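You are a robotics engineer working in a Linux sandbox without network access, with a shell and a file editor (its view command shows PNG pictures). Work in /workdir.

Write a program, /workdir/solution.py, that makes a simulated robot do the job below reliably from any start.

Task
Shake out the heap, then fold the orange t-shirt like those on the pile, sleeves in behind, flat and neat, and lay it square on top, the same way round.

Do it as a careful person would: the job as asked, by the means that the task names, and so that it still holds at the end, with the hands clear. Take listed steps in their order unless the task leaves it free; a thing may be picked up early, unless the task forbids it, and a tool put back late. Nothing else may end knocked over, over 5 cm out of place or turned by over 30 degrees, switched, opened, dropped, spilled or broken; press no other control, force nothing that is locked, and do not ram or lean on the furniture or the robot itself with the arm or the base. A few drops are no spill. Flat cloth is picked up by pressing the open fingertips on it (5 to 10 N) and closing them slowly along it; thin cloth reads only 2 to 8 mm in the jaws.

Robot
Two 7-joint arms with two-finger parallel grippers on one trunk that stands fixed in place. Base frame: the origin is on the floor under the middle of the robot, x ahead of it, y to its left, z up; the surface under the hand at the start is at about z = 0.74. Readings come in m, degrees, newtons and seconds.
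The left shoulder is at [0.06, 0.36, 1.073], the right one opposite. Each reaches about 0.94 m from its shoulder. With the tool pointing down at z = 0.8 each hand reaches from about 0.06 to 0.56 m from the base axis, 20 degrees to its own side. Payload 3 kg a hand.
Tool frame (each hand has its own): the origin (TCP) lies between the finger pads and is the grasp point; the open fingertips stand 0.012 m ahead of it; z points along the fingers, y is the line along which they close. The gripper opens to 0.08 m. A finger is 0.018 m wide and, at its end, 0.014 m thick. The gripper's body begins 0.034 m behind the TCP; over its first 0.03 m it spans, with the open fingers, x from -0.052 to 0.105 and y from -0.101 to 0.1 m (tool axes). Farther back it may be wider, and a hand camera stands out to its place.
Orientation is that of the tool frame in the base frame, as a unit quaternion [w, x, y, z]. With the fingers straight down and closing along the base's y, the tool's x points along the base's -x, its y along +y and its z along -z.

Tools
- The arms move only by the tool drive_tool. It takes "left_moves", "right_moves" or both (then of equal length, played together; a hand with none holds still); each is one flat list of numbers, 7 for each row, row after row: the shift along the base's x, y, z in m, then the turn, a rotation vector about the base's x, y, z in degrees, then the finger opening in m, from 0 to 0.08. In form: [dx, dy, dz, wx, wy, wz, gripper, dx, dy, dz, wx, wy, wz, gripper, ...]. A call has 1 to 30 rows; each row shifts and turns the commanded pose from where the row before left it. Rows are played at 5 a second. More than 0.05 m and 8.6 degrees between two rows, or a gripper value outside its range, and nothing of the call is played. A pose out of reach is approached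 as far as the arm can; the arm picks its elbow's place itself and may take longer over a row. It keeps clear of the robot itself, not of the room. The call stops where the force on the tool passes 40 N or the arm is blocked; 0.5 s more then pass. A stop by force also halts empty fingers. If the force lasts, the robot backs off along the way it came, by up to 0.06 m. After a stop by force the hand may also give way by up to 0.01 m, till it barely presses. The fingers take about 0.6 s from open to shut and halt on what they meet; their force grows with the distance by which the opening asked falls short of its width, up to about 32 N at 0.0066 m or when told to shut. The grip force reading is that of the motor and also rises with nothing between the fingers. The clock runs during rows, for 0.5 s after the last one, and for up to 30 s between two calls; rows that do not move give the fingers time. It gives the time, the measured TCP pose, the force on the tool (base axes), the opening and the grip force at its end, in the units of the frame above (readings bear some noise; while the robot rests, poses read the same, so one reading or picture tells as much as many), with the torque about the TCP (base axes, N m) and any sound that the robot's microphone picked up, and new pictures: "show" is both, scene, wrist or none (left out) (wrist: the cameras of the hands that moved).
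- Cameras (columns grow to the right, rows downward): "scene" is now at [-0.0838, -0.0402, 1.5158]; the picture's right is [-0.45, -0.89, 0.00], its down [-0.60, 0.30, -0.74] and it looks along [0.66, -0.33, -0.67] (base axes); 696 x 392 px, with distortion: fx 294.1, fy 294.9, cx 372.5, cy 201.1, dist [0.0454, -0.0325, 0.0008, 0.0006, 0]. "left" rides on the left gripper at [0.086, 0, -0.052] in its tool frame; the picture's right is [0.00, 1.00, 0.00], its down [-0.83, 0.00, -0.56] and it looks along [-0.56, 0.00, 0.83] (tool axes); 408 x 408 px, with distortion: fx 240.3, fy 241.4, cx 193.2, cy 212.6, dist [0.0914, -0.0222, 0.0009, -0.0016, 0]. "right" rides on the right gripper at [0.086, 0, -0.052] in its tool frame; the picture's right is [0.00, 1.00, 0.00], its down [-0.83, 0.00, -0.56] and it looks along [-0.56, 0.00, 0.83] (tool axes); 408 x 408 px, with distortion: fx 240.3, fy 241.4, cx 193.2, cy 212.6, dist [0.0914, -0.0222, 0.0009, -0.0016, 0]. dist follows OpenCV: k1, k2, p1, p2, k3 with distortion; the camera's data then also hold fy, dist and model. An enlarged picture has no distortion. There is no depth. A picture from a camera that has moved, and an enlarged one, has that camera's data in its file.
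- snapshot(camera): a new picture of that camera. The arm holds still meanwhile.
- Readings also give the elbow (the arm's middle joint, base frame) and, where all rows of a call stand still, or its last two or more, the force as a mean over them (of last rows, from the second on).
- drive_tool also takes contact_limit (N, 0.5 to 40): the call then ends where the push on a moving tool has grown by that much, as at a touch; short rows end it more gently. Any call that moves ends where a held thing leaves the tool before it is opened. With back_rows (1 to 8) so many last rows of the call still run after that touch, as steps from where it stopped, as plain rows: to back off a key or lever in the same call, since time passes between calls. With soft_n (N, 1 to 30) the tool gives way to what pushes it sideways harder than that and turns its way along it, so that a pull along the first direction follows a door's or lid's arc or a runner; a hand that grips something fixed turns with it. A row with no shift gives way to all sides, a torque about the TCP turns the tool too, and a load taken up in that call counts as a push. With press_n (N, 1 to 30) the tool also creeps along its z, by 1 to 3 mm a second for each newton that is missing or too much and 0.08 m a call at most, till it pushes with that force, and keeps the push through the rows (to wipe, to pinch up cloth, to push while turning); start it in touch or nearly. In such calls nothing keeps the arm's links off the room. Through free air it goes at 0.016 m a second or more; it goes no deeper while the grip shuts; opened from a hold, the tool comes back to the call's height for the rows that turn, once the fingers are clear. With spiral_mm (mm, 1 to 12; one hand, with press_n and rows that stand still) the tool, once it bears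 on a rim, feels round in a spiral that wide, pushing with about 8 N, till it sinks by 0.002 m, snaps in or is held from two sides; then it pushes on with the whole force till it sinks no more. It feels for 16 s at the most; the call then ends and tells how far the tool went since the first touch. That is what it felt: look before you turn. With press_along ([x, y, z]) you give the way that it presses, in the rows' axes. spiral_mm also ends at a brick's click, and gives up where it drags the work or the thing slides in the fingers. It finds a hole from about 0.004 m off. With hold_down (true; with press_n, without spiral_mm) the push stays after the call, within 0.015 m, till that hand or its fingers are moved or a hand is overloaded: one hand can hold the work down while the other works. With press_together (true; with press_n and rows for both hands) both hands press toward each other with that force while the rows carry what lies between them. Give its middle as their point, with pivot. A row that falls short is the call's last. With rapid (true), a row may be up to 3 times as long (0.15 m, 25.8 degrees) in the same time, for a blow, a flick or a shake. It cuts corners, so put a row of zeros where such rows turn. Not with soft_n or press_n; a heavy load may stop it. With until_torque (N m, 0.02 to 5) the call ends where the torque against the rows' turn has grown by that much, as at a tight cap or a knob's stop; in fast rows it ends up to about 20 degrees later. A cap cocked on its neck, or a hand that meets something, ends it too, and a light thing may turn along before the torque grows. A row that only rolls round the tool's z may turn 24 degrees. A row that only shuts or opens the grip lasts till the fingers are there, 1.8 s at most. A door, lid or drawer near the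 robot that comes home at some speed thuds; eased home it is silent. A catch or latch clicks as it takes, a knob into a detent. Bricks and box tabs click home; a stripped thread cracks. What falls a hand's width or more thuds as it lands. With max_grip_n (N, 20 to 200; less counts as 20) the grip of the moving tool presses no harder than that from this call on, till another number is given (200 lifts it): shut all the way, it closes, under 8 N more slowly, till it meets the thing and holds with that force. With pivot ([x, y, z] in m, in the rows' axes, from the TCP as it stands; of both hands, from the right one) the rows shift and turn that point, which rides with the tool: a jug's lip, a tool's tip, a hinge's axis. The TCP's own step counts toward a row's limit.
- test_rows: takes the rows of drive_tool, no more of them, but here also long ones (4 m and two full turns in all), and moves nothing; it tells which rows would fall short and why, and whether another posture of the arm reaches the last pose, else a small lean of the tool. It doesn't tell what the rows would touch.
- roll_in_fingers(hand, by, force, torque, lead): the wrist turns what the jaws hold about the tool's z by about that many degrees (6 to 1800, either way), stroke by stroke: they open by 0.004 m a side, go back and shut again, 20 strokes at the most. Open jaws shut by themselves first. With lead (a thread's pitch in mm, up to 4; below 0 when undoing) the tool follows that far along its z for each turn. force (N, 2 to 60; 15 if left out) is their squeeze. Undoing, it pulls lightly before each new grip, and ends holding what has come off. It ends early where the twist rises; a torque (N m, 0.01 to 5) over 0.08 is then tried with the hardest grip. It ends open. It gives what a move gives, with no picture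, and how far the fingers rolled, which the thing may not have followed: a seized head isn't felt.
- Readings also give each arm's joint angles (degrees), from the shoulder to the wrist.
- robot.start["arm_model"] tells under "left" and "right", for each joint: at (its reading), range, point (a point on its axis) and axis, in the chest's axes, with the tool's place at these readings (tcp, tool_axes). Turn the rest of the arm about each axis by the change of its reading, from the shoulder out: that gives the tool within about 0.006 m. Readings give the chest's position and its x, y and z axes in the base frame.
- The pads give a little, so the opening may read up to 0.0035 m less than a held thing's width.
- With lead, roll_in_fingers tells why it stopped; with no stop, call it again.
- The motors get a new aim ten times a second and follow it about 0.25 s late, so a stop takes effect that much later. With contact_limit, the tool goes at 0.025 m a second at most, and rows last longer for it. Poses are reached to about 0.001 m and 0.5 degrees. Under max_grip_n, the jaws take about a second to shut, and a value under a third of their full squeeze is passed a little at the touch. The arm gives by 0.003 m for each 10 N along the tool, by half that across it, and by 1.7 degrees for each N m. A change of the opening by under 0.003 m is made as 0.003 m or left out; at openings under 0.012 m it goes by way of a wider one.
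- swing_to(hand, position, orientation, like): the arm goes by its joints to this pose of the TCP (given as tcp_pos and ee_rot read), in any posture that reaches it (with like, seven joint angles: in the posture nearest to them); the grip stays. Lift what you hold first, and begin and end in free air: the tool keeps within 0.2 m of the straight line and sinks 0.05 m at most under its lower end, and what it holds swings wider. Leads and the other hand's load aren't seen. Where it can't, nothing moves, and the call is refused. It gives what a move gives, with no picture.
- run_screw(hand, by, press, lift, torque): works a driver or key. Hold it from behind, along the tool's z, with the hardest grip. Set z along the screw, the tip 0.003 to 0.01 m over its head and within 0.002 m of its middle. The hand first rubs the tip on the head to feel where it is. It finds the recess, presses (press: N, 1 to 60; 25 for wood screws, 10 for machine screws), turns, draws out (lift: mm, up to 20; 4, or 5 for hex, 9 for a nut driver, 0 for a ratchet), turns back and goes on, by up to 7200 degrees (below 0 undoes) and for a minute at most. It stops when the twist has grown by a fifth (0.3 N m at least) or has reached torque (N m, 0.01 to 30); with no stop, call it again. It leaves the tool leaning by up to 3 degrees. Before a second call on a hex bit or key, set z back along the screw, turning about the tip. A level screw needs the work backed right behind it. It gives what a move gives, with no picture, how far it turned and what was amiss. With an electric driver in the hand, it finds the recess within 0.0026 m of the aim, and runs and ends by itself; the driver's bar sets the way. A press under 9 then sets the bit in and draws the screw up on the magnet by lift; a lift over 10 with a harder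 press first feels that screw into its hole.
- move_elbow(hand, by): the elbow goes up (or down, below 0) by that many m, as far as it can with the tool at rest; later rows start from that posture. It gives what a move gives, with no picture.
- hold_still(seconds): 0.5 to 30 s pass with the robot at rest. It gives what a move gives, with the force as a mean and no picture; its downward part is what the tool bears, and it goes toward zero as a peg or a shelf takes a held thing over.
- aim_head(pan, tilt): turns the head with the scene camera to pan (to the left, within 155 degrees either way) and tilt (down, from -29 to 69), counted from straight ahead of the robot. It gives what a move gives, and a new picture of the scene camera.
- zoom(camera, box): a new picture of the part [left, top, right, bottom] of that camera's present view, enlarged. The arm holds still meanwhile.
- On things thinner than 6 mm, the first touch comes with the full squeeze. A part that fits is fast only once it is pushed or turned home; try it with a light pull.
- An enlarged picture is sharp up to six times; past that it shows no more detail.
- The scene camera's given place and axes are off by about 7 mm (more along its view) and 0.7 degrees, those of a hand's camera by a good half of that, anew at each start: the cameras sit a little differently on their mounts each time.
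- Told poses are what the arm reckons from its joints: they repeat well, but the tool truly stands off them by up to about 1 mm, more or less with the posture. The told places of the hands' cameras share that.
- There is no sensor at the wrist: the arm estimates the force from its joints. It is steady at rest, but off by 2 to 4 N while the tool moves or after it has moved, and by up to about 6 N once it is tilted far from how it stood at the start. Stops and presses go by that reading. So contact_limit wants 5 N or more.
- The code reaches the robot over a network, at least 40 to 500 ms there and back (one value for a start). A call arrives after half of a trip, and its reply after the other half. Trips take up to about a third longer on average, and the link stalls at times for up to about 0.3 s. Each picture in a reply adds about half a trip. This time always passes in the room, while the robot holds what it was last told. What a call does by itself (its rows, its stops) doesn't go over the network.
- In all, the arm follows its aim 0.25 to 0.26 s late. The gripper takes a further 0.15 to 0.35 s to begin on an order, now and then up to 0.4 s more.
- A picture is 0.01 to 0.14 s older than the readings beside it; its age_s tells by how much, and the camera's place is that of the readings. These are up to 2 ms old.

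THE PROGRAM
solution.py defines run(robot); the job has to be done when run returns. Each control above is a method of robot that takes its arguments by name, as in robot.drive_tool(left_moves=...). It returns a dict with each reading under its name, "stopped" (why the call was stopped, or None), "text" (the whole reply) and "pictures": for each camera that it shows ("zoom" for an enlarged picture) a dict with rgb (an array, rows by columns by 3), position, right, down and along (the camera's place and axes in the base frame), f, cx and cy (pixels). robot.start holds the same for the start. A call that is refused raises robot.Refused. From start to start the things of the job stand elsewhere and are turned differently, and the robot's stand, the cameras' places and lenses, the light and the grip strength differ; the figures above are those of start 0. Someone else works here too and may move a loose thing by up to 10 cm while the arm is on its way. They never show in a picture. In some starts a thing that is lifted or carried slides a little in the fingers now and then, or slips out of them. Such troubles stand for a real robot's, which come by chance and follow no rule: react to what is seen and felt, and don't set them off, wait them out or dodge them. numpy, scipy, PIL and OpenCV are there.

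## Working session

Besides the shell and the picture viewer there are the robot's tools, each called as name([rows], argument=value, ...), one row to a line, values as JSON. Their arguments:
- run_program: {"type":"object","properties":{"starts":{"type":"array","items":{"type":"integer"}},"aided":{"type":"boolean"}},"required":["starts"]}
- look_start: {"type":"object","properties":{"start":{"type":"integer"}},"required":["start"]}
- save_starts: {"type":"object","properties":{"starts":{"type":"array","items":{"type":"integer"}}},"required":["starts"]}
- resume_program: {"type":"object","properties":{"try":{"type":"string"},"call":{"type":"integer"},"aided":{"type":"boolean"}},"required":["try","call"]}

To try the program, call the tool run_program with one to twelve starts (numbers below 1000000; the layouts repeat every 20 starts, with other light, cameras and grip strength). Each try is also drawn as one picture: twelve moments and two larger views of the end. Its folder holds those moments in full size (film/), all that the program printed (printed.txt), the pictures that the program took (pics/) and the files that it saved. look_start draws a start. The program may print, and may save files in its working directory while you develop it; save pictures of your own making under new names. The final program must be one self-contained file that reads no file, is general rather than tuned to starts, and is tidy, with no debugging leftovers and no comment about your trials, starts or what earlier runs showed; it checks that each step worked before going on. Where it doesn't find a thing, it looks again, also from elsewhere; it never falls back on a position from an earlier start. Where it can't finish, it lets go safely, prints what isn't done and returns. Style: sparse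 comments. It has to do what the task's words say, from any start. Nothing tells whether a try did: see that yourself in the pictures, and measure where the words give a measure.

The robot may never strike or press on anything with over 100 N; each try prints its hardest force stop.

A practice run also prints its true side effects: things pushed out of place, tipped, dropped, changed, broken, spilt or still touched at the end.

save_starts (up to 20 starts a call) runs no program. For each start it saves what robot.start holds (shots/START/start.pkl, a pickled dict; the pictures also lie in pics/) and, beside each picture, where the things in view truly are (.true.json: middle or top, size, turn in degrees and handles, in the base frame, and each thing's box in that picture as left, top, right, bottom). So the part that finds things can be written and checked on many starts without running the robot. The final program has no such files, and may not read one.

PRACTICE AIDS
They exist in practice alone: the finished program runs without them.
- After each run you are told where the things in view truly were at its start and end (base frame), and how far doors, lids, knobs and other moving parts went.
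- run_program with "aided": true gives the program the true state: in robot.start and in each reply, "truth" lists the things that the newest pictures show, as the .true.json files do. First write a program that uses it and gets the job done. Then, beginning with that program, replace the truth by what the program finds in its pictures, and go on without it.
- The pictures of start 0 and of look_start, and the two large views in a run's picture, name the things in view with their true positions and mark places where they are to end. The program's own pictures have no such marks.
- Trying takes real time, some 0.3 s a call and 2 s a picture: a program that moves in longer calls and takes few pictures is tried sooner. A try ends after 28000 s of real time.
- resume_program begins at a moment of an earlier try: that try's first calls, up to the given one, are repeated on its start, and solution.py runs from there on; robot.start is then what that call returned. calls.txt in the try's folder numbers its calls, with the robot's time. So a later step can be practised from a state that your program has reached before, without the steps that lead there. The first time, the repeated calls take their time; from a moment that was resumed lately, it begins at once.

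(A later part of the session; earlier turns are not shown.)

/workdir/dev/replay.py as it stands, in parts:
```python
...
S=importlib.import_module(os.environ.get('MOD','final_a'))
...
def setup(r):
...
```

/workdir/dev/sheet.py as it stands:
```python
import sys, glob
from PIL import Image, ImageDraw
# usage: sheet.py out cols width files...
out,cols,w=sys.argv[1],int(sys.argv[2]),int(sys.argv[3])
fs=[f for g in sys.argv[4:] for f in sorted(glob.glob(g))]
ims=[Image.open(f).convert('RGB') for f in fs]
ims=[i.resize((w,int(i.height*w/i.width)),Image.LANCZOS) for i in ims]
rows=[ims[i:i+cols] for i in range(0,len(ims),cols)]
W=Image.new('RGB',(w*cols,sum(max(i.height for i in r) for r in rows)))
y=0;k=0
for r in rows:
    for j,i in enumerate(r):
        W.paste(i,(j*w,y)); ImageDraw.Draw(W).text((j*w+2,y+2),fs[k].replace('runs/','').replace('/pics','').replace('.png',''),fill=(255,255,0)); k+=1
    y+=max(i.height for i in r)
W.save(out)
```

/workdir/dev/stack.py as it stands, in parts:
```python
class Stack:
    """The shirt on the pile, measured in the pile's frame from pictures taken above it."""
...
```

run_program(starts=[600,601,602,603,604,605,606,607,608,609,610,611])

```text
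start 600: the program ran to its end; ended at 221 s after 105 calls; force stops 2, the hardest at 40 N; side effects: none; picture: runs/039_start600/film.png
truly, at the start (base frame, m): orange t-shirt middle [0.632, -0.167, 0.784], its own corners (two of the hem, then the upper outer ends) [[0.538, -0.175, 0.743], [0.642, -0.149, 0.742], [0.551, -0.292, 0.752], [0.563, -0.108, 0.741]], the middle of its top edge [0.741, -0.199, 0.744], 12% lying open; folded orange t-shirt middle [0.582, 0.372, 0.769], turned -95.0 degrees; folded orange t-shirt middle [0.598, 0.369, 0.749], turned -98.0 degrees
truly, at the end (base frame, m): orange t-shirt middle [0.568, 0.37, 0.791], its own corners (two of the hem, then the upper outer ends) [[0.676, 0.339, 0.781], [0.685, 0.301, 0.786], [0.644, 0.365, 0.789], [0.624, 0.294, 0.78]], the middle of its top edge [0.752, 0.357, 0.781], 29% lying open

start 601: the program ran to its end; ended at 251 s after 127 calls; force stops 0; side effects: none; picture: runs/039_start601/film.png
truly, at the start (base frame, m): orange t-shirt middle [0.632, -0.167, 0.784], its own corners (two of the hem, then the upper outer ends) [[0.538, -0.175, 0.743], [0.642, -0.149, 0.742], [0.551, -0.292, 0.752], [0.563, -0.108, 0.741]], the middle of its top edge [0.741, -0.199, 0.744], 12% lying open; folded orange t-shirt middle [0.594, 0.365, 0.769], turned -101.0 degrees; folded orange t-shirt middle [0.61, 0.367, 0.749], turned -104.0 degrees
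truly, at the end (base frame, m): orange t-shirt middle [0.578, 0.361, 0.791], its own corners (two of the hem, then the upper outer ends) [[0.677, 0.344, 0.782], [0.682, 0.279, 0.784], [0.654, 0.331, 0.802], [0.635, 0.305, 0.78]], the middle of its top edge [0.756, 0.324, 0.781], 30% lying open

start 602: the program ran to its end; ended at 838 s after 400 calls; force stops 0; side effects: none; picture: runs/039_start602/film.png
truly, at the start (base frame, m): orange t-shirt middle [0.648, -0.213, 0.784], its own corners (two of the hem, then the upper outer ends) [[0.742, -0.205, 0.743], [0.638, -0.231, 0.742], [0.729, -0.088, 0.752], [0.717, -0.272, 0.741]], the middle of its top edge [0.539, -0.181, 0.744], 12% lying open; folded orange t-shirt middle [0.582, 0.358, 0.769], turned -99.0 degrees; folded orange t-shirt middle [0.598, 0.359, 0.749], turned -102.0 degrees
truly, at the end (base frame, m): orange t-shirt middle [0.554, 0.35, 0.792], its own corners (two of the hem, then the upper outer ends) [[0.676, 0.325, 0.783], [0.672, 0.269, 0.781], [0.558, 0.298, 0.8], [0.575, 0.31, 0.79]], the middle of its top edge [0.727, 0.353, 0.783], 28% lying open

start 603: the program ran to its end; ended at 729 s after 361 calls; force stops 0; side effects: none; picture: runs/039_start603/film.png
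truly, at the start (base frame, m): orange t-shirt middle [0.632, -0.167, 0.784], its own corners (two of the hem, then the upper outer ends) [[0.538, -0.175, 0.743], [0.642, -0.149, 0.742], [0.551, -0.292, 0.752], [0.563, -0.108, 0.741]], the middle of its top edge [0.741, -0.199, 0.744], 12% lying open; folded orange t-shirt middle [0.57, 0.335, 0.769], turned -95.0 degrees; folded orange t-shirt middle [0.586, 0.332, 0.749], turned -98.0 degrees
truly, at the end (base frame, m): orange t-shirt middle [0.543, 0.334, 0.792], its own corners (two of the hem, then the upper outer ends) [[0.617, 0.305, 0.785], [0.652, 0.292, 0.782], [0.605, 0.336, 0.795], [0.62, 0.294, 0.781]], the middle of its top edge [0.719, 0.336, 0.785], 29% lying open

start 604: the program ran to its end; ended at 268 s after 127 calls; force stops 0; side effects: none; picture: runs/039_start604/film.png
truly, at the start (base frame, m): orange t-shirt middle [0.632, -0.167, 0.784], its own corners (two of the hem, then the upper outer ends) [[0.538, -0.175, 0.743], [0.642, -0.149, 0.742], [0.551, -0.292, 0.752], [0.563, -0.108, 0.741]], the middle of its top edge [0.741, -0.199, 0.744], 12% lying open; folded orange t-shirt middle [0.586, 0.364, 0.769], turned -99.0 degrees; folded orange t-shirt middle [0.601, 0.364, 0.749], turned -102.0 degrees
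truly, at the end (base frame, m): orange t-shirt middle [0.56, 0.362, 0.791], its own corners (two of the hem, then the upper outer ends) [[0.653, 0.336, 0.783], [0.675, 0.273, 0.788], [0.636, 0.323, 0.798], [0.607, 0.304, 0.78]], the middle of its top edge [0.742, 0.348, 0.781], 30% lying open

start 605: the program ran to its end; ended at 225 s after 116 calls; force stops 0; side effects: none; picture: runs/039_start605/film.png
truly, at the start (base frame, m): orange t-shirt middle [0.648, -0.213, 0.784], its own corners (two of the hem, then the upper outer ends) [[0.742, -0.205, 0.743], [0.638, -0.231, 0.742], [0.729, -0.088, 0.752], [0.717, -0.272, 0.741]], the middle of its top edge [0.539, -0.181, 0.744], 12% lying open; folded orange t-shirt middle [0.582, 0.359, 0.769], turned -90.0 degrees; folded orange t-shirt middle [0.599, 0.363, 0.749], turned -92.0 degrees
truly, at the end (base frame, m): orange t-shirt middle [0.566, 0.353, 0.791], its own corners (two of the hem, then the upper outer ends) [[0.672, 0.341, 0.784], [0.691, 0.281, 0.787], [0.644, 0.374, 0.789], [0.644, 0.293, 0.78]], the middle of its top edge [0.756, 0.352, 0.781], 30% lying open

start 606: the program ran to its end; ended at 246 s after 127 calls; force stops 0; side effects: none; picture: runs/039_start606/film.png
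truly, at the start (base frame, m): orange t-shirt middle [0.632, -0.167, 0.784], its own corners (two of the hem, then the upper outer ends) [[0.538, -0.175, 0.743], [0.642, -0.149, 0.742], [0.551, -0.292, 0.752], [0.563, -0.108, 0.741]], the middle of its top edge [0.741, -0.199, 0.744], 12% lying open; folded orange t-shirt middle [0.58, 0.381, 0.769], turned -83.0 degrees; folded orange t-shirt middle [0.595, 0.393, 0.749], turned -86.0 degrees
truly, at the end (base frame, m): orange t-shirt middle [0.558, 0.371, 0.792], its own corners (two of the hem, then the upper outer ends) [[0.665, 0.344, 0.781], [0.692, 0.298, 0.791], [0.608, 0.397, 0.801], [0.634, 0.349, 0.781]], the middle of its top edge [0.719, 0.403, 0.784], 29% lying open

start 607: the program ran to its end; ended at 222 s after 114 calls; force stops 0; side effects: none; picture: runs/039_start607/film.png
truly, at the start (base frame, m): orange t-shirt middle [0.649, -0.212, 0.784], its own corners (two of the hem, then the upper outer ends) [[0.742, -0.205, 0.743], [0.638, -0.231, 0.742], [0.729, -0.087, 0.752], [0.717, -0.272, 0.741]], the middle of its top edge [0.539, -0.181, 0.744], 12% lying open; folded orange t-shirt middle [0.588, 0.334, 0.769], turned -86.0 degrees; folded orange t-shirt middle [0.603, 0.343, 0.749], turned -89.0 degrees
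truly, at the end (base frame, m): orange t-shirt middle [0.562, 0.328, 0.79], its own corners (two of the hem, then the upper outer ends) [[0.669, 0.318, 0.783], [0.69, 0.263, 0.784], [0.63, 0.353, 0.795], [0.649, 0.277, 0.78]], the middle of its top edge [0.737, 0.332, 0.781], 29% lying open

start 608: the program ran to its end; ended at 243 s after 118 calls; force stops 0; side effects: none; picture: runs/039_start608/film.png
truly, at the start (base frame, m): orange t-shirt middle [0.632, -0.167, 0.784], its own corners (two of the hem, then the upper outer ends) [[0.538, -0.175, 0.743], [0.642, -0.149, 0.742], [0.551, -0.292, 0.752], [0.563, -0.108, 0.741]], the middle of its top edge [0.741, -0.199, 0.744], 12% lying open; folded orange t-shirt middle [0.58, 0.391, 0.769], turned -85.0 degrees; folded orange t-shirt middle [0.595, 0.401, 0.749], turned -88.0 degrees
truly, at the end (base frame, m): orange t-shirt middle [0.569, 0.388, 0.791], its own corners (two of the hem, then the upper outer ends) [[0.65, 0.431, 0.785], [0.68, 0.326, 0.79], [0.651, 0.409, 0.797], [0.643, 0.339, 0.783]], the middle of its top edge [0.748, 0.398, 0.781], 30% lying open

start 609: the program ran to its end; ended at 206 s after 109 calls; force stops 0; side effects: none; picture: runs/039_start609/film.png
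truly, at the start (base frame, m): orange t-shirt middle [0.632, -0.167, 0.784], its own corners (two of the hem, then the upper outer ends) [[0.538, -0.175, 0.743], [0.642, -0.149, 0.742], [0.551, -0.292, 0.752], [0.563, -0.108, 0.741]], the middle of its top edge [0.741, -0.199, 0.744], 12% lying open; folded orange t-shirt middle [0.569, 0.391, 0.769], turned -85.0 degrees; folded orange t-shirt middle [0.584, 0.401, 0.749], turned -87.0 degrees
truly, at the end (base frame, m): orange t-shirt middle [0.561, 0.389, 0.791], its own corners (two of the hem, then the upper outer ends) [[0.682, 0.402, 0.782], [0.692, 0.341, 0.785], [0.631, 0.439, 0.79], [0.638, 0.331, 0.78]], the middle of its top edge [0.739, 0.395, 0.781], 28% lying open

start 610: the program ran to its end; ended at 275 s after 128 calls; force stops 0; side effects: none; picture: runs/039_start610/film.png
truly, at the start (base frame, m): orange t-shirt middle [0.649, -0.212, 0.784], its own corners (two of the hem, then the upper outer ends) [[0.742, -0.205, 0.743], [0.638, -0.231, 0.742], [0.729, -0.087, 0.752], [0.717, -0.272, 0.741]], the middle of its top edge [0.539, -0.181, 0.744], 12% lying open; folded orange t-shirt middle [0.583, 0.382, 0.769], turned -94.0 degrees; folded orange t-shirt middle [0.6, 0.38, 0.749], turned -97.0 degrees
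truly, at the end (base frame, m): orange t-shirt middle [0.566, 0.381, 0.791], its own corners (two of the hem, then the upper outer ends) [[0.659, 0.379, 0.784], [0.679, 0.281, 0.792], [0.656, 0.395, 0.787], [0.616, 0.346, 0.786]], the middle of its top edge [0.747, 0.365, 0.781], 31% lying open

start 611: the program ran to its end; ended at 250 s after 127 calls; force stops 0; side effects: none; picture: runs/039_start611/film.png
truly, at the start (base frame, m): orange t-shirt middle [0.648, -0.213, 0.784], its own corners (two of the hem, then the upper outer ends) [[0.742, -0.205, 0.743], [0.638, -0.231, 0.742], [0.729, -0.088, 0.752], [0.717, -0.272, 0.741]], the middle of its top edge [0.539, -0.181, 0.744], 12% lying open; folded orange t-shirt middle [0.587, 0.368, 0.769], turned -94.0 degrees; folded orange t-shirt middle [0.604, 0.366, 0.749], turned -97.0 degrees
truly, at the end (base frame, m): orange t-shirt middle [0.571, 0.368, 0.792], its own corners (two of the hem, then the upper outer ends) [[0.662, 0.322, 0.789], [0.696, 0.28, 0.792], [0.662, 0.388, 0.796], [0.633, 0.298, 0.78]], the middle of its top edge [0.748, 0.367, 0.781], 28% lying open
```

```bash
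cd /workdir; for r in runs/039_*; do echo "$r: $(cat $r/printed.txt)"; done; ls -d runs/039_* | MOD=final_e OMP_NUM_THREADS=1 xargs -P 6 -n 1 python3 dev/replay.py > /tmp/m39.txt 2>&1; cat /tmp/m39.txt; python3 dev/sheet.py /tmp/s.png 6 300 /tmp/rp/039_*_last.png
```

```text
runs/039_start600: 
runs/039_start601: 
runs/039_start602: 
runs/039_start603: 
runs/039_start604: 
runs/039_start605: 
runs/039_start606: 
runs/039_start607: 
runs/039_start608: 
runs/039_start609: 
runs/039_start610: 
runs/039_start611: 
039_start600 pile [0.584 0.372] -5.4 z 0.7395
   096 edges [0.144 0.18  0.142 0.18 ] print [0.009, -0.016, -2.28] h [0.014 0.022 0.04 ] bumps 4 None the shirt does not lie flat
   120 edges [0.146 0.18  0.142 0.178] print [0.01, -0.016, -1.541] h [0.01  0.02  0.032] bumps 0 None None
039_start602 pile [0.584 0.356] -9.6 z 0.74
   377 edges [0.156 0.19  0.142 0.168] print [-0.003, -0.031, 2.322] h [0.014 0.026 0.048] bumps 5 None the shirt does not lie flat
   402 edges [0.158 0.186 0.142 0.168] print [-0.002, -0.031, 3.091] h [0.01  0.026 0.036] bumps 5 None None
   427 edges [0.158 0.186 0.142 0.168] print [-0.002, -0.031, 2.202] h [0.01  0.026 0.034] bumps 0 None None
039_start603 pile [0.57  0.334] -4.9 z 0.7404
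   337 edges [0.152 0.188 0.14  0.17 ] print [-0.007, -0.015, 1.284] h [0.012 0.03  0.05 ] bumps 5 None the shirt does not lie flat
   362 edges [0.154 0.186 0.14  0.169] print [-0.005, -0.014, 0.229] h [0.012 0.026 0.042] bumps 4 None the shirt does not lie flat
   384 edges [0.154 0.188 0.14  0.168] print [-0.004, -0.015, 0.111] h [0.014 0.026 0.038] bumps 4 None None
039_start604 pile [0.586 0.362] -8.6 z 0.7404
   096 edges [0.15  0.198 0.142 0.17 ] print [0.003, -0.023, 1.088] h [0.01  0.028 0.052] bumps 5 None the shirt does not lie flat
   124 edges [0.15  0.194 0.144 0.172] print [0.003, -0.022, -0.034] h [0.01  0.024 0.036] bumps 3 None None
   145 edges [0.15  0.194 0.144 0.172] print [0.002, -0.022, 0.735] h [0.01  0.024 0.034] bumps 1 None None
039_start605 pile [0.582 0.359] 0.3 z 0.7405
   088 edges [0.15  0.182 0.14  0.182] print [0.004, -0.014, -2.301] h [0.012 0.022 0.05 ] bumps 5 None the shirt does not lie flat
   116 edges [0.15  0.182 0.14  0.182] print [0.005, -0.015, -1.64] h [0.01  0.022 0.036] bumps 1 None None
   129 edges [0.15  0.182 0.14  0.182] print [0.005, -0.015, -1.638] h [0.01  0.024 0.034] bumps 1 None None
039_start601 pile [0.596 0.364] -11.0 z 0.7406
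   100 edges [0.156 0.184 0.142 0.176] print [-0.002, -0.014, 0.886] h [0.016 0.026 0.048] bumps 5 None the shirt does not lie flat
   127 edges [0.156 0.18  0.142 0.176] print [-0.001, -0.014, 1.431] h [0.01  0.024 0.04 ] bumps 2 None the shirt does not lie flat
   144 edges [0.156 0.18  0.142 0.176] print [-0.0, -0.013, 0.796] h [0.01  0.024 0.038] bumps 1 None None
039_start606 pile [0.581 0.38 ] 7.0 z 0.7405
   097 edges [0.154 0.192 0.146 0.17 ] print [-0.005, -0.017, 1.714] h [0.014 0.028 0.046] bumps 5 None the shirt does not lie flat
   125 edges [0.156 0.19  0.146 0.17 ] print [-0.004, -0.019, 1.689] h [0.012 0.026 0.038] bumps 3 None None
   145 edges [0.154 0.19  0.146 0.17 ] print [-0.004, -0.018, 2.2] h [0.014 0.028 0.036] bumps 1 None None
039_start607 pile [0.586 0.334] 3.8 z 0.7406
   094 edges [0.148 0.192 0.142 0.17 ] print [0.008, -0.028, -1.277] h [0.014 0.024 0.038] bumps 2 None None
   111 edges [0.146 0.194 0.142 0.17 ] print [0.008, -0.028, -1.262] h [0.012 0.024 0.032] bumps 2 None None
   128 edges [0.146 0.192 0.14  0.17 ] print [0.008, -0.028, -1.672] h [0.012 0.024 0.032] bumps 0 None None
039_start609 pile [0.569 0.391] 5.4 z 0.739
   091 edges [0.14  0.18  0.142 0.18 ] print [0.01, -0.011, -1.95] h [0.016 0.026 0.038] bumps 2 None None
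   108 edges [0.14  0.18  0.142 0.18 ] print [0.01, -0.012, -1.906] h [0.014 0.024 0.03 ] bumps 1 None None
   122 edges [0.144 0.18  0.142 0.18 ] print [0.01, -0.011, -1.844] h [0.014 0.024 0.03 ] bumps 0 None None
039_start608 pile [0.58 0.39] 4.9 z 0.7396
   094 edges [0.144 0.184 0.14  0.182] print [0.005, 0.001, -0.561] h [0.012 0.028 0.038] bumps 5 None None
   122 edges [0.146 0.184 0.146 0.182] print [0.005, 0.003, -1.33] h [0.008 0.024 0.034] bumps 1 None None
   135 edges [0.146 0.182 0.144 0.182] print [0.005, 0.002, -1.626] h [0.01  0.024 0.032] bumps 0 None None
039_start610 pile [0.584 0.382] -4.1 z 0.7396
   103 edges [0.15  0.186 0.148 0.178] print [0.004, 0.001, -2.428] h [0.012 0.026 0.048] bumps 4 None the shirt does not lie flat
   123 edges [0.15  0.186 0.15  0.178] print [0.005, 0.0, -2.268] h [0.01  0.026 0.036] bumps 4 None None
   147 edges [0.152 0.186 0.15  0.178] print [0.004, 0.001, -2.097] h [0.012 0.026 0.034] bumps 1 None None
039_start611 pile [0.59  0.368] -4.0 z 0.74
   098 edges [0.146 0.184 0.142 0.172] print [0.013, -0.018, 0.471] h [0.02  0.03  0.054] bumps 5 None the shirt does not lie flat
   126 edges [0.146 0.184 0.142 0.172] print [0.015, -0.019, 1.128] h [0.014 0.028 0.038] bumps 3 None None
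   146 edges [0.146 0.184 0.142 0.172] print [0.016, -0.019, 1.303] h [0.014 0.026 0.038] bumps 2 None None
```

View /tmp/s.png

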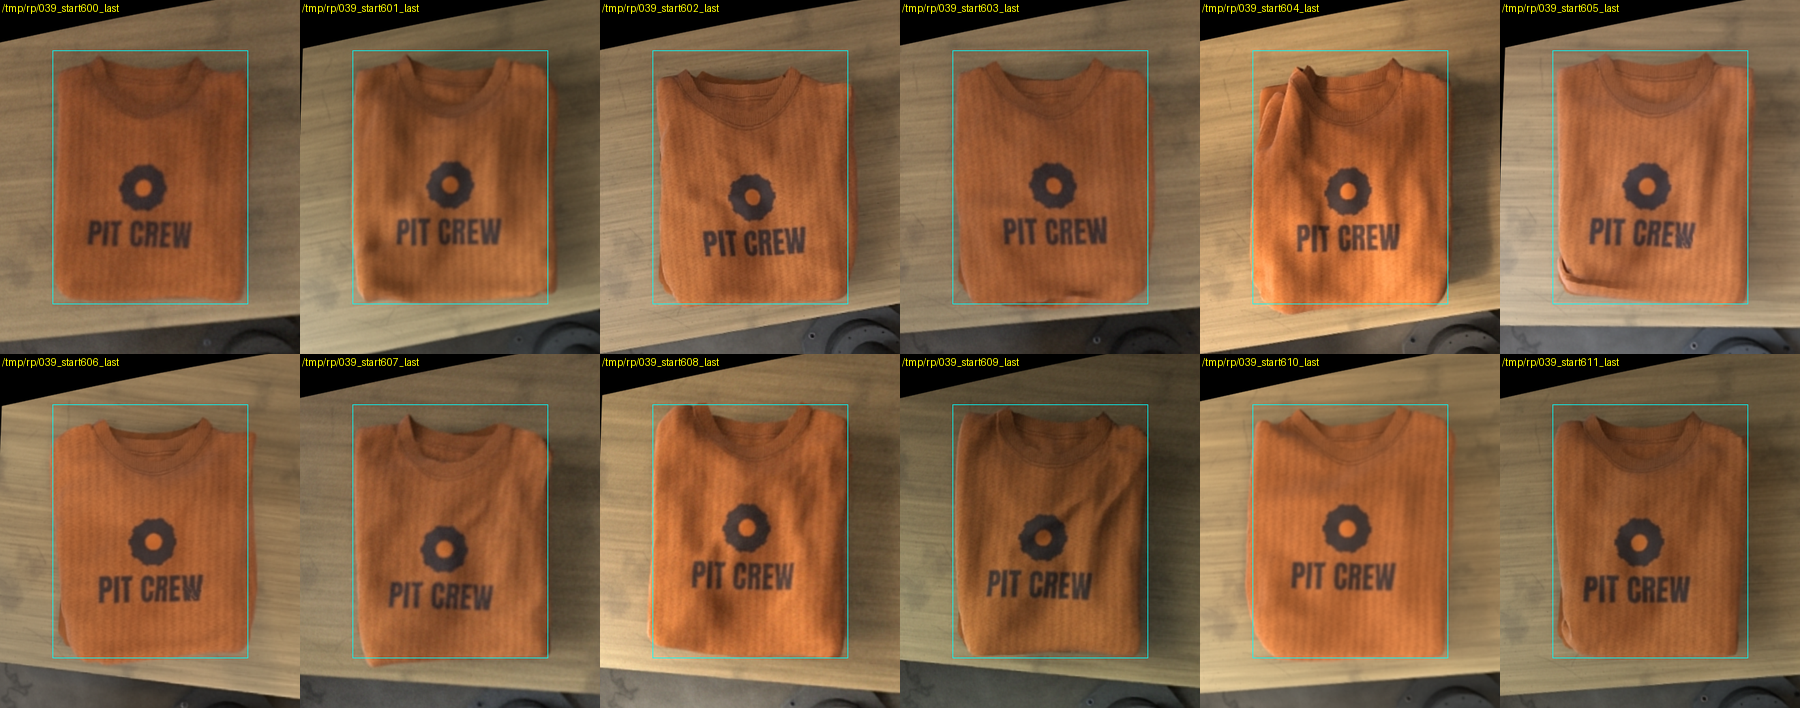

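```bash
cd /workdir; python3 dev/sheet.py /tmp/s2.png 4 440 /tmp/rp/039_start602_last.png /tmp/rp/039_start603_last.png /tmp/rp/039_start604_last.png /tmp/rp/039_start605_last.png; grep -n -i "stop\|force" runs/039_start600/calls.txt | head; ls runs/039_start600; sed -n 1,105p runs/039_start600/calls.txt | awk '{printf "%s:%s:%s ", $1,$2,$4}'; echo; cmp solution.py dev/final_e.py && echo same
```

```text
calls.txt
film
film.png
pics
printed.txt
solution.py
1:3.3:drive_tool 2:3.5:snapshot 3:3.8:snapshot 4:6.5:drive_tool 5:6.7:snapshot 6:7.0:snapshot 7:10.1:drive_tool 8:11.5:aim_head 9:11.7:zoom 10:13.6:zoom 11:16.7:swing_to 12:16.9:snapshot 13:20.8:drive_tool 14:29.3:drive_tool 15:30.3:drive_tool 16:35.2:drive_tool 17:37.6:drive_tool 18:39.0:aim_head 19:40.8:hold_still 20:41.0:snapshot 21:44.3:drive_tool 22:45.7:aim_head 23:46.0:zoom 24:50.3:drive_tool 25:52.1:drive_tool 26:53.7:drive_tool 27:55.8:drive_tool 28:56.7:drive_tool 29:60.8:drive_tool 30:62.2:aim_head 31:62.4:zoom 32:64.0:drive_tool 33:66.2:drive_tool 34:66.4:zoom 35:67.6:drive_tool 36:67.8:zoom 37:68.7:drive_tool 38:68.9:zoom 39:71.6:drive_tool 40:76.9:drive_tool 41:78.2:aim_head 42:78.5:zoom 43:80.4:drive_tool 44:83.4:swing_to 45:83.5:zoom 46:87.2:swing_to 47:90.6:drive_tool 48:94.9:drive_tool 49:96.5:drive_tool 50:101.7:drive_tool 51:104.8:drive_tool 52:106.6:drive_tool 53:111.7:drive_tool 54:111.9:zoom 55:116.0:drive_tool 56:116.2:zoom 57:118.4:drive_tool 58:118.5:zoom 59:120.4:drive_tool 60:122.5:swing_to 61:125.1:swing_to 62:125.3:zoom 63:130.2:drive_tool 64:139.6:drive_tool 65:140.5:drive_tool 66:145.0:drive_tool 67:145.9:drive_tool 68:147.8:drive_tool 69:147.9:zoom 70:151.9:drive_tool 71:153.6:hold_still 72:157.9:drive_tool 73:161.4:drive_tool 74:164.0:drive_tool 75:167.5:swing_to 76:170.9:swing_to 77:171.1:snapshot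 78:172.8:swing_to 79:172.9:snapshot 80:175.0:swing_to 81:175.2:snapshot 82:178.2:swing_to 83:178.3:snapshot 84:182.6:swing_to 85:184.1:drive_tool 86:186.5:drive_tool 87:187.8:drive_tool 88:190.2:drive_tool 89:192.7:drive_tool 90:194.3:drive_tool 91:196.4:drive_tool 92:198.9:drive_tool 93:200.3:drive_tool 94:201.8:drive_tool 95:204.3:drive_tool 96:205.8:drive_tool 97:208.8:swing_to 98:209.0:snapshot 99:210.9:swing_to 100:211.0:snapshot 101:213.8:swing_to 102:214.0:snapshot 103:216.4:swing_to 104:216.6:snapshot 105:220.9:swing_to 
same
```

View /tmp/s2.png

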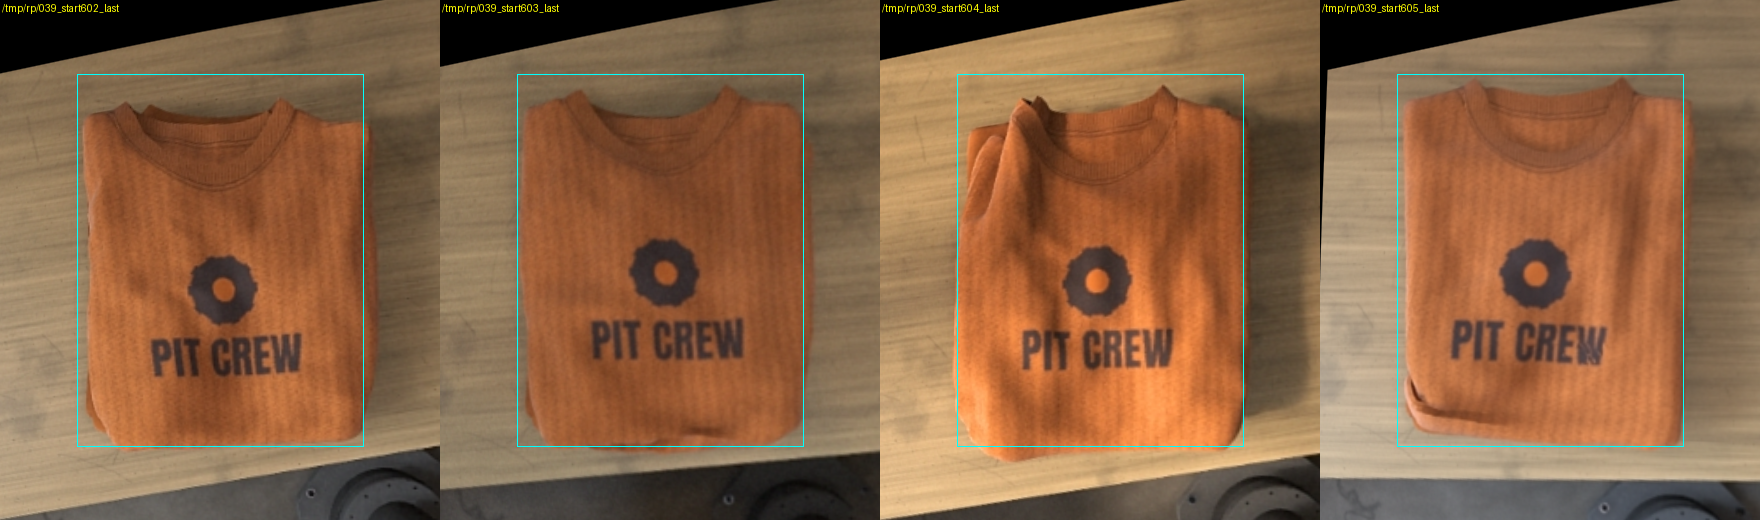

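View /workdir/runs/039_start602/film.png

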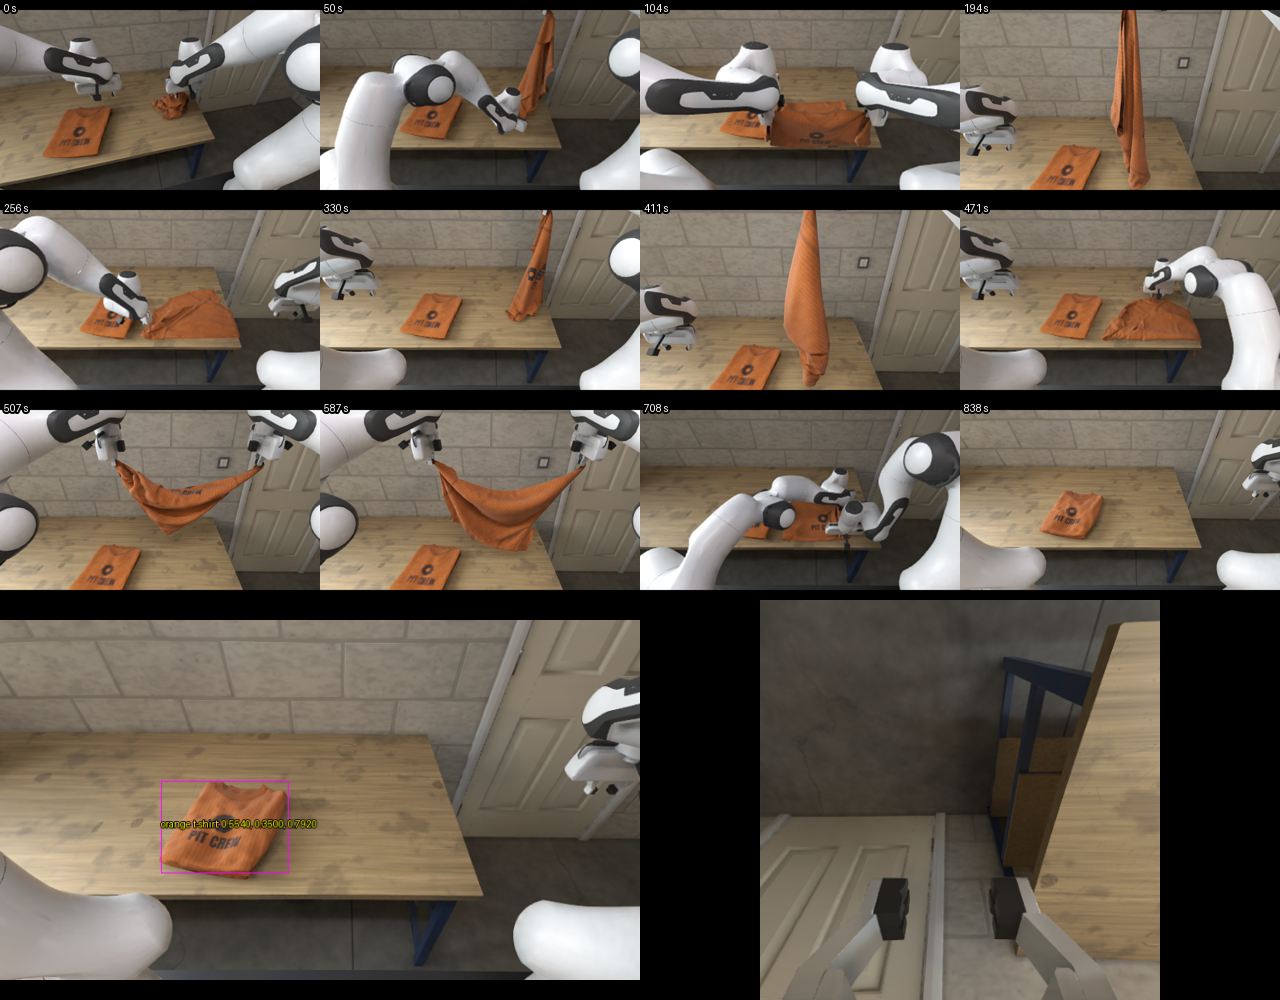

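View /workdir/runs/039_start603/film.png

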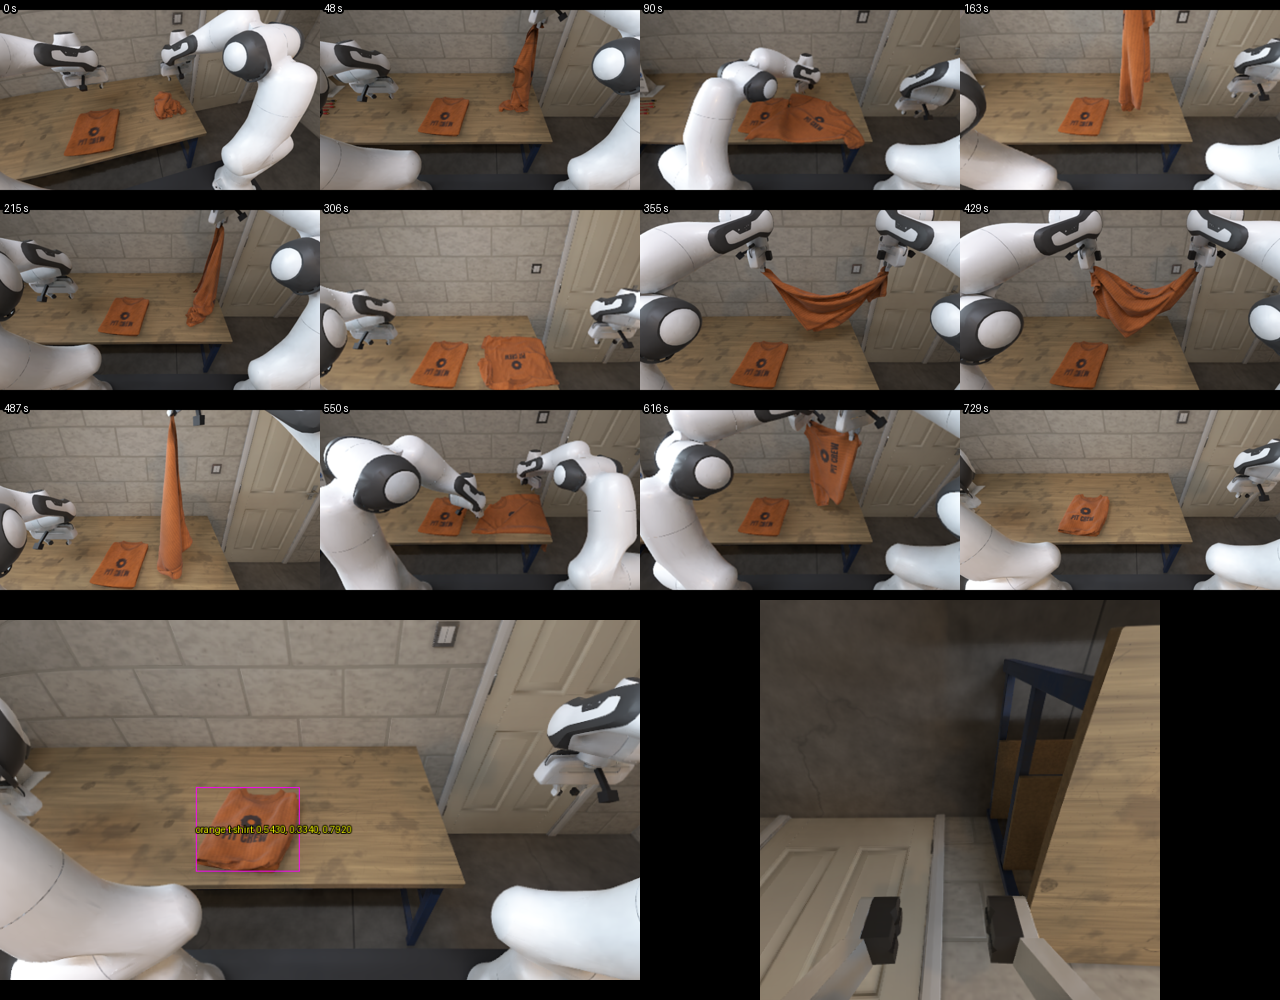

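```bash
cd /workdir; cat > /tmp/hm.py <<'E'
import sys; sys.path.insert(0,'/workdir/dev')
from replay import *
r=sys.argv[1]; job=setup(r); L=[f for f in job.fs if f.endswith('left.png')][-4:]
st=S.Stack(job.pile,job.z+S.PILE_TOP,[job.pic(f) for f in L])
out=[]
for name,m in (('far-left',(st.u>0.05)&(st.u<0.125)&(st.v>0.06)&(st.v<0.15)),('far-right',(st.u<-0.05)&(st.u>-0.125)&(st.v>0.06)&(st.v<0.15)),('near-left',(st.u>0.03)&(st.u<0.125)&(st.v<-0.11)&(st.v>-0.17)),('inner',st.inner)):
    h=st.height[m&st.sure]; out.append(f'{name} {np.percentile(h,[5,50,95]).round(3)}')
print(r[-3:],*out)
E
for s in 600 604 605 606 610 611; do echo runs/039_start$s; done | MOD=final_e OMP_NUM_THREADS=1 xargs -P 6 -n 1 python3 /tmp/hm.py
for s in 602 603; do echo; echo $s; sed -n 38,100p runs/039_start$s/calls.txt | awk '{printf "%s:%s:%s ", $1,$2,$4}'; echo; done
python3 dev/sheet.py /tmp/s3.png 5 380 $(ls runs/039_start602/pics/*zoom.png | sed -n 7,16p) $(ls runs/039_start603/pics/*zoom.png | sed -n 7,16p)
```

```text
605 far-left [0.008 0.018 0.024] far-right [0.006 0.018 0.026] near-left [0.018 0.028 0.036] inner [0.014 0.024 0.032]
604 far-left [0.012 0.024 0.034] far-right [0.01  0.018 0.028] near-left [0.016 0.026 0.038] inner [0.01  0.024 0.03 ]
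606 far-left [0.014 0.022 0.026] far-right [0.01 0.02 0.03] near-left [-0.01   0.032  0.04 ] inner [0.014 0.028 0.034]
610 far-left [0.014 0.02  0.026] far-right [0.014 0.02  0.024] near-left [0.018 0.028 0.034] inner [0.014 0.026 0.03 ]
600 far-left [0.008 0.018 0.024] far-right [0.008 0.022 0.03 ] near-left [0.012 0.024 0.032] inner [0.012 0.02  0.03 ]
611 far-left [0.018 0.024 0.028] far-right [0.012 0.022 0.03 ] near-left [0.018 0.031 0.038] inner [0.018 0.026 0.034]

602
38:69.2:zoom 39:71.1:drive_tool 40:73.3:swing_to 41:73.5:zoom 42:77.0:swing_to 43:79.6:drive_tool 44:89.3:drive_tool 45:90.7:drive_tool 46:95.0:drive_tool 47:97.3:drive_tool 48:99.2:drive_tool 49:104.3:drive_tool 50:104.4:zoom 51:107.9:drive_tool 52:108.0:zoom 53:110.1:drive_tool 54:110.2:zoom 55:111.4:drive_tool 56:111.5:zoom 57:112.6:drive_tool 58:114.2:drive_tool 59:116.4:swing_to 60:119.1:swing_to 61:119.3:zoom 62:124.4:drive_tool 63:134.1:drive_tool 64:135.0:drive_tool 65:138.8:drive_tool 66:139.7:drive_tool 67:141.6:drive_tool 68:143.4:drive_tool 69:145.6:swing_to 70:146.5:drive_tool 71:150.9:drive_tool 72:153.4:drive_tool 73:154.8:aim_head 74:156.5:hold_still 75:156.7:snapshot 76:158.1:drive_tool 77:159.8:hold_still 78:165.4:drive_tool 79:166.9:drive_tool 80:171.0:swing_to 81:172.4:aim_head 82:172.7:zoom 83:173.0:zoom 84:176.0:swing_to 85:176.1:snapshot 86:180.3:drive_tool 87:183.8:drive_tool 88:185.5:drive_tool 89:190.3:drive_tool 90:192.8:drive_tool 91:194.2:aim_head 92:195.9:hold_still 93:196.1:snapshot 94:199.5:drive_tool 95:200.9:aim_head 96:201.1:zoom 97:206.3:drive_tool 98:209.6:drive_tool 99:211.2:drive_tool 100:215.3:drive_tool 

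603
38:80.3:drive_tool 39:81.7:aim_head 40:81.9:zoom 41:83.9:drive_tool 42:86.2:swing_to 43:86.3:zoom 44:89.9:swing_to 45:92.5:drive_tool 46:99.6:drive_tool 47:100.6:drive_tool 48:104.8:drive_tool 49:107.2:drive_tool 50:109.0:drive_tool 51:114.1:drive_tool 52:114.2:zoom 53:117.7:drive_tool 54:117.8:zoom 55:119.9:drive_tool 56:120.1:zoom 57:121.3:drive_tool 58:121.4:zoom 59:122.3:drive_tool 60:124.0:drive_tool 61:127.0:swing_to 62:129.8:swing_to 63:130.0:zoom 64:136.1:drive_tool 65:145.9:drive_tool 66:147.4:drive_tool 67:151.0:drive_tool 68:151.9:drive_tool 69:153.8:drive_tool 70:155.5:drive_tool 71:157.7:swing_to 72:158.5:drive_tool 73:162.9:drive_tool 74:165.3:drive_tool 75:166.6:aim_head 76:168.3:hold_still 77:168.5:snapshot 78:169.8:drive_tool 79:171.5:hold_still 80:177.3:drive_tool 81:178.7:drive_tool 82:182.0:swing_to 83:183.4:aim_head 84:183.6:zoom 85:183.8:zoom 86:186.1:swing_to 87:186.3:snapshot 88:190.7:drive_tool 89:198.5:drive_tool 90:199.4:drive_tool 91:204.2:drive_tool 92:206.7:drive_tool 93:208.0:aim_head 94:209.9:hold_still 95:210.0:snapshot 96:213.4:drive_tool 97:214.7:aim_head 98:214.9:zoom 99:219.7:drive_tool 100:227.9:drive_tool 
```

View /tmp/s3.png

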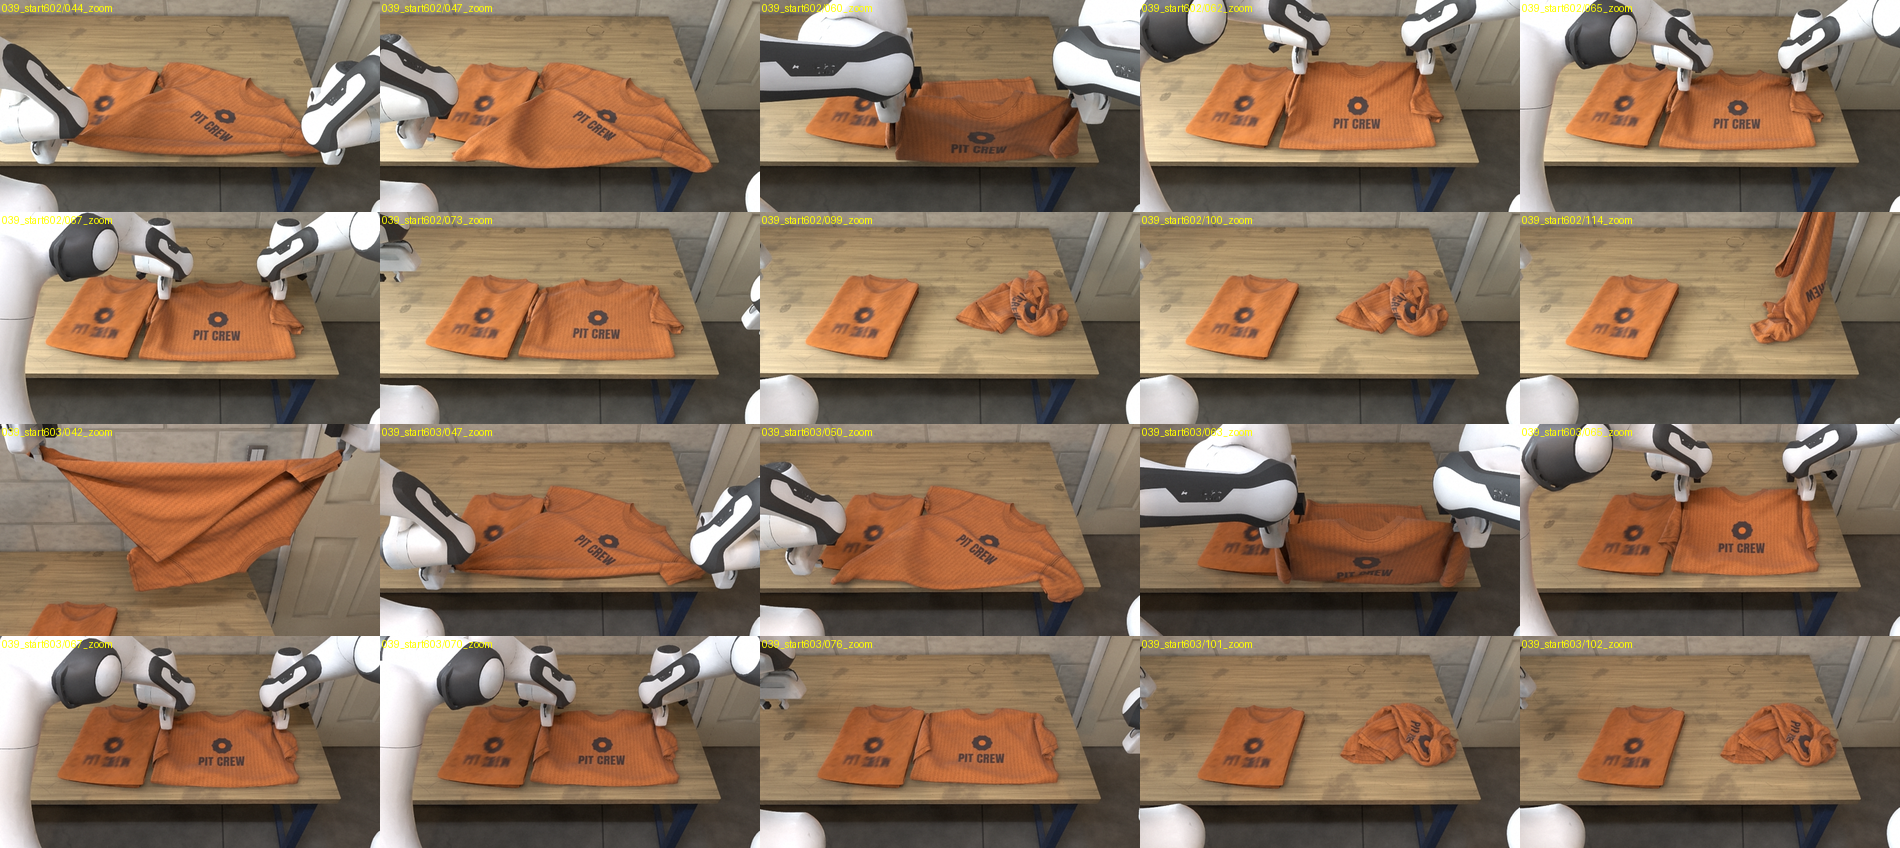

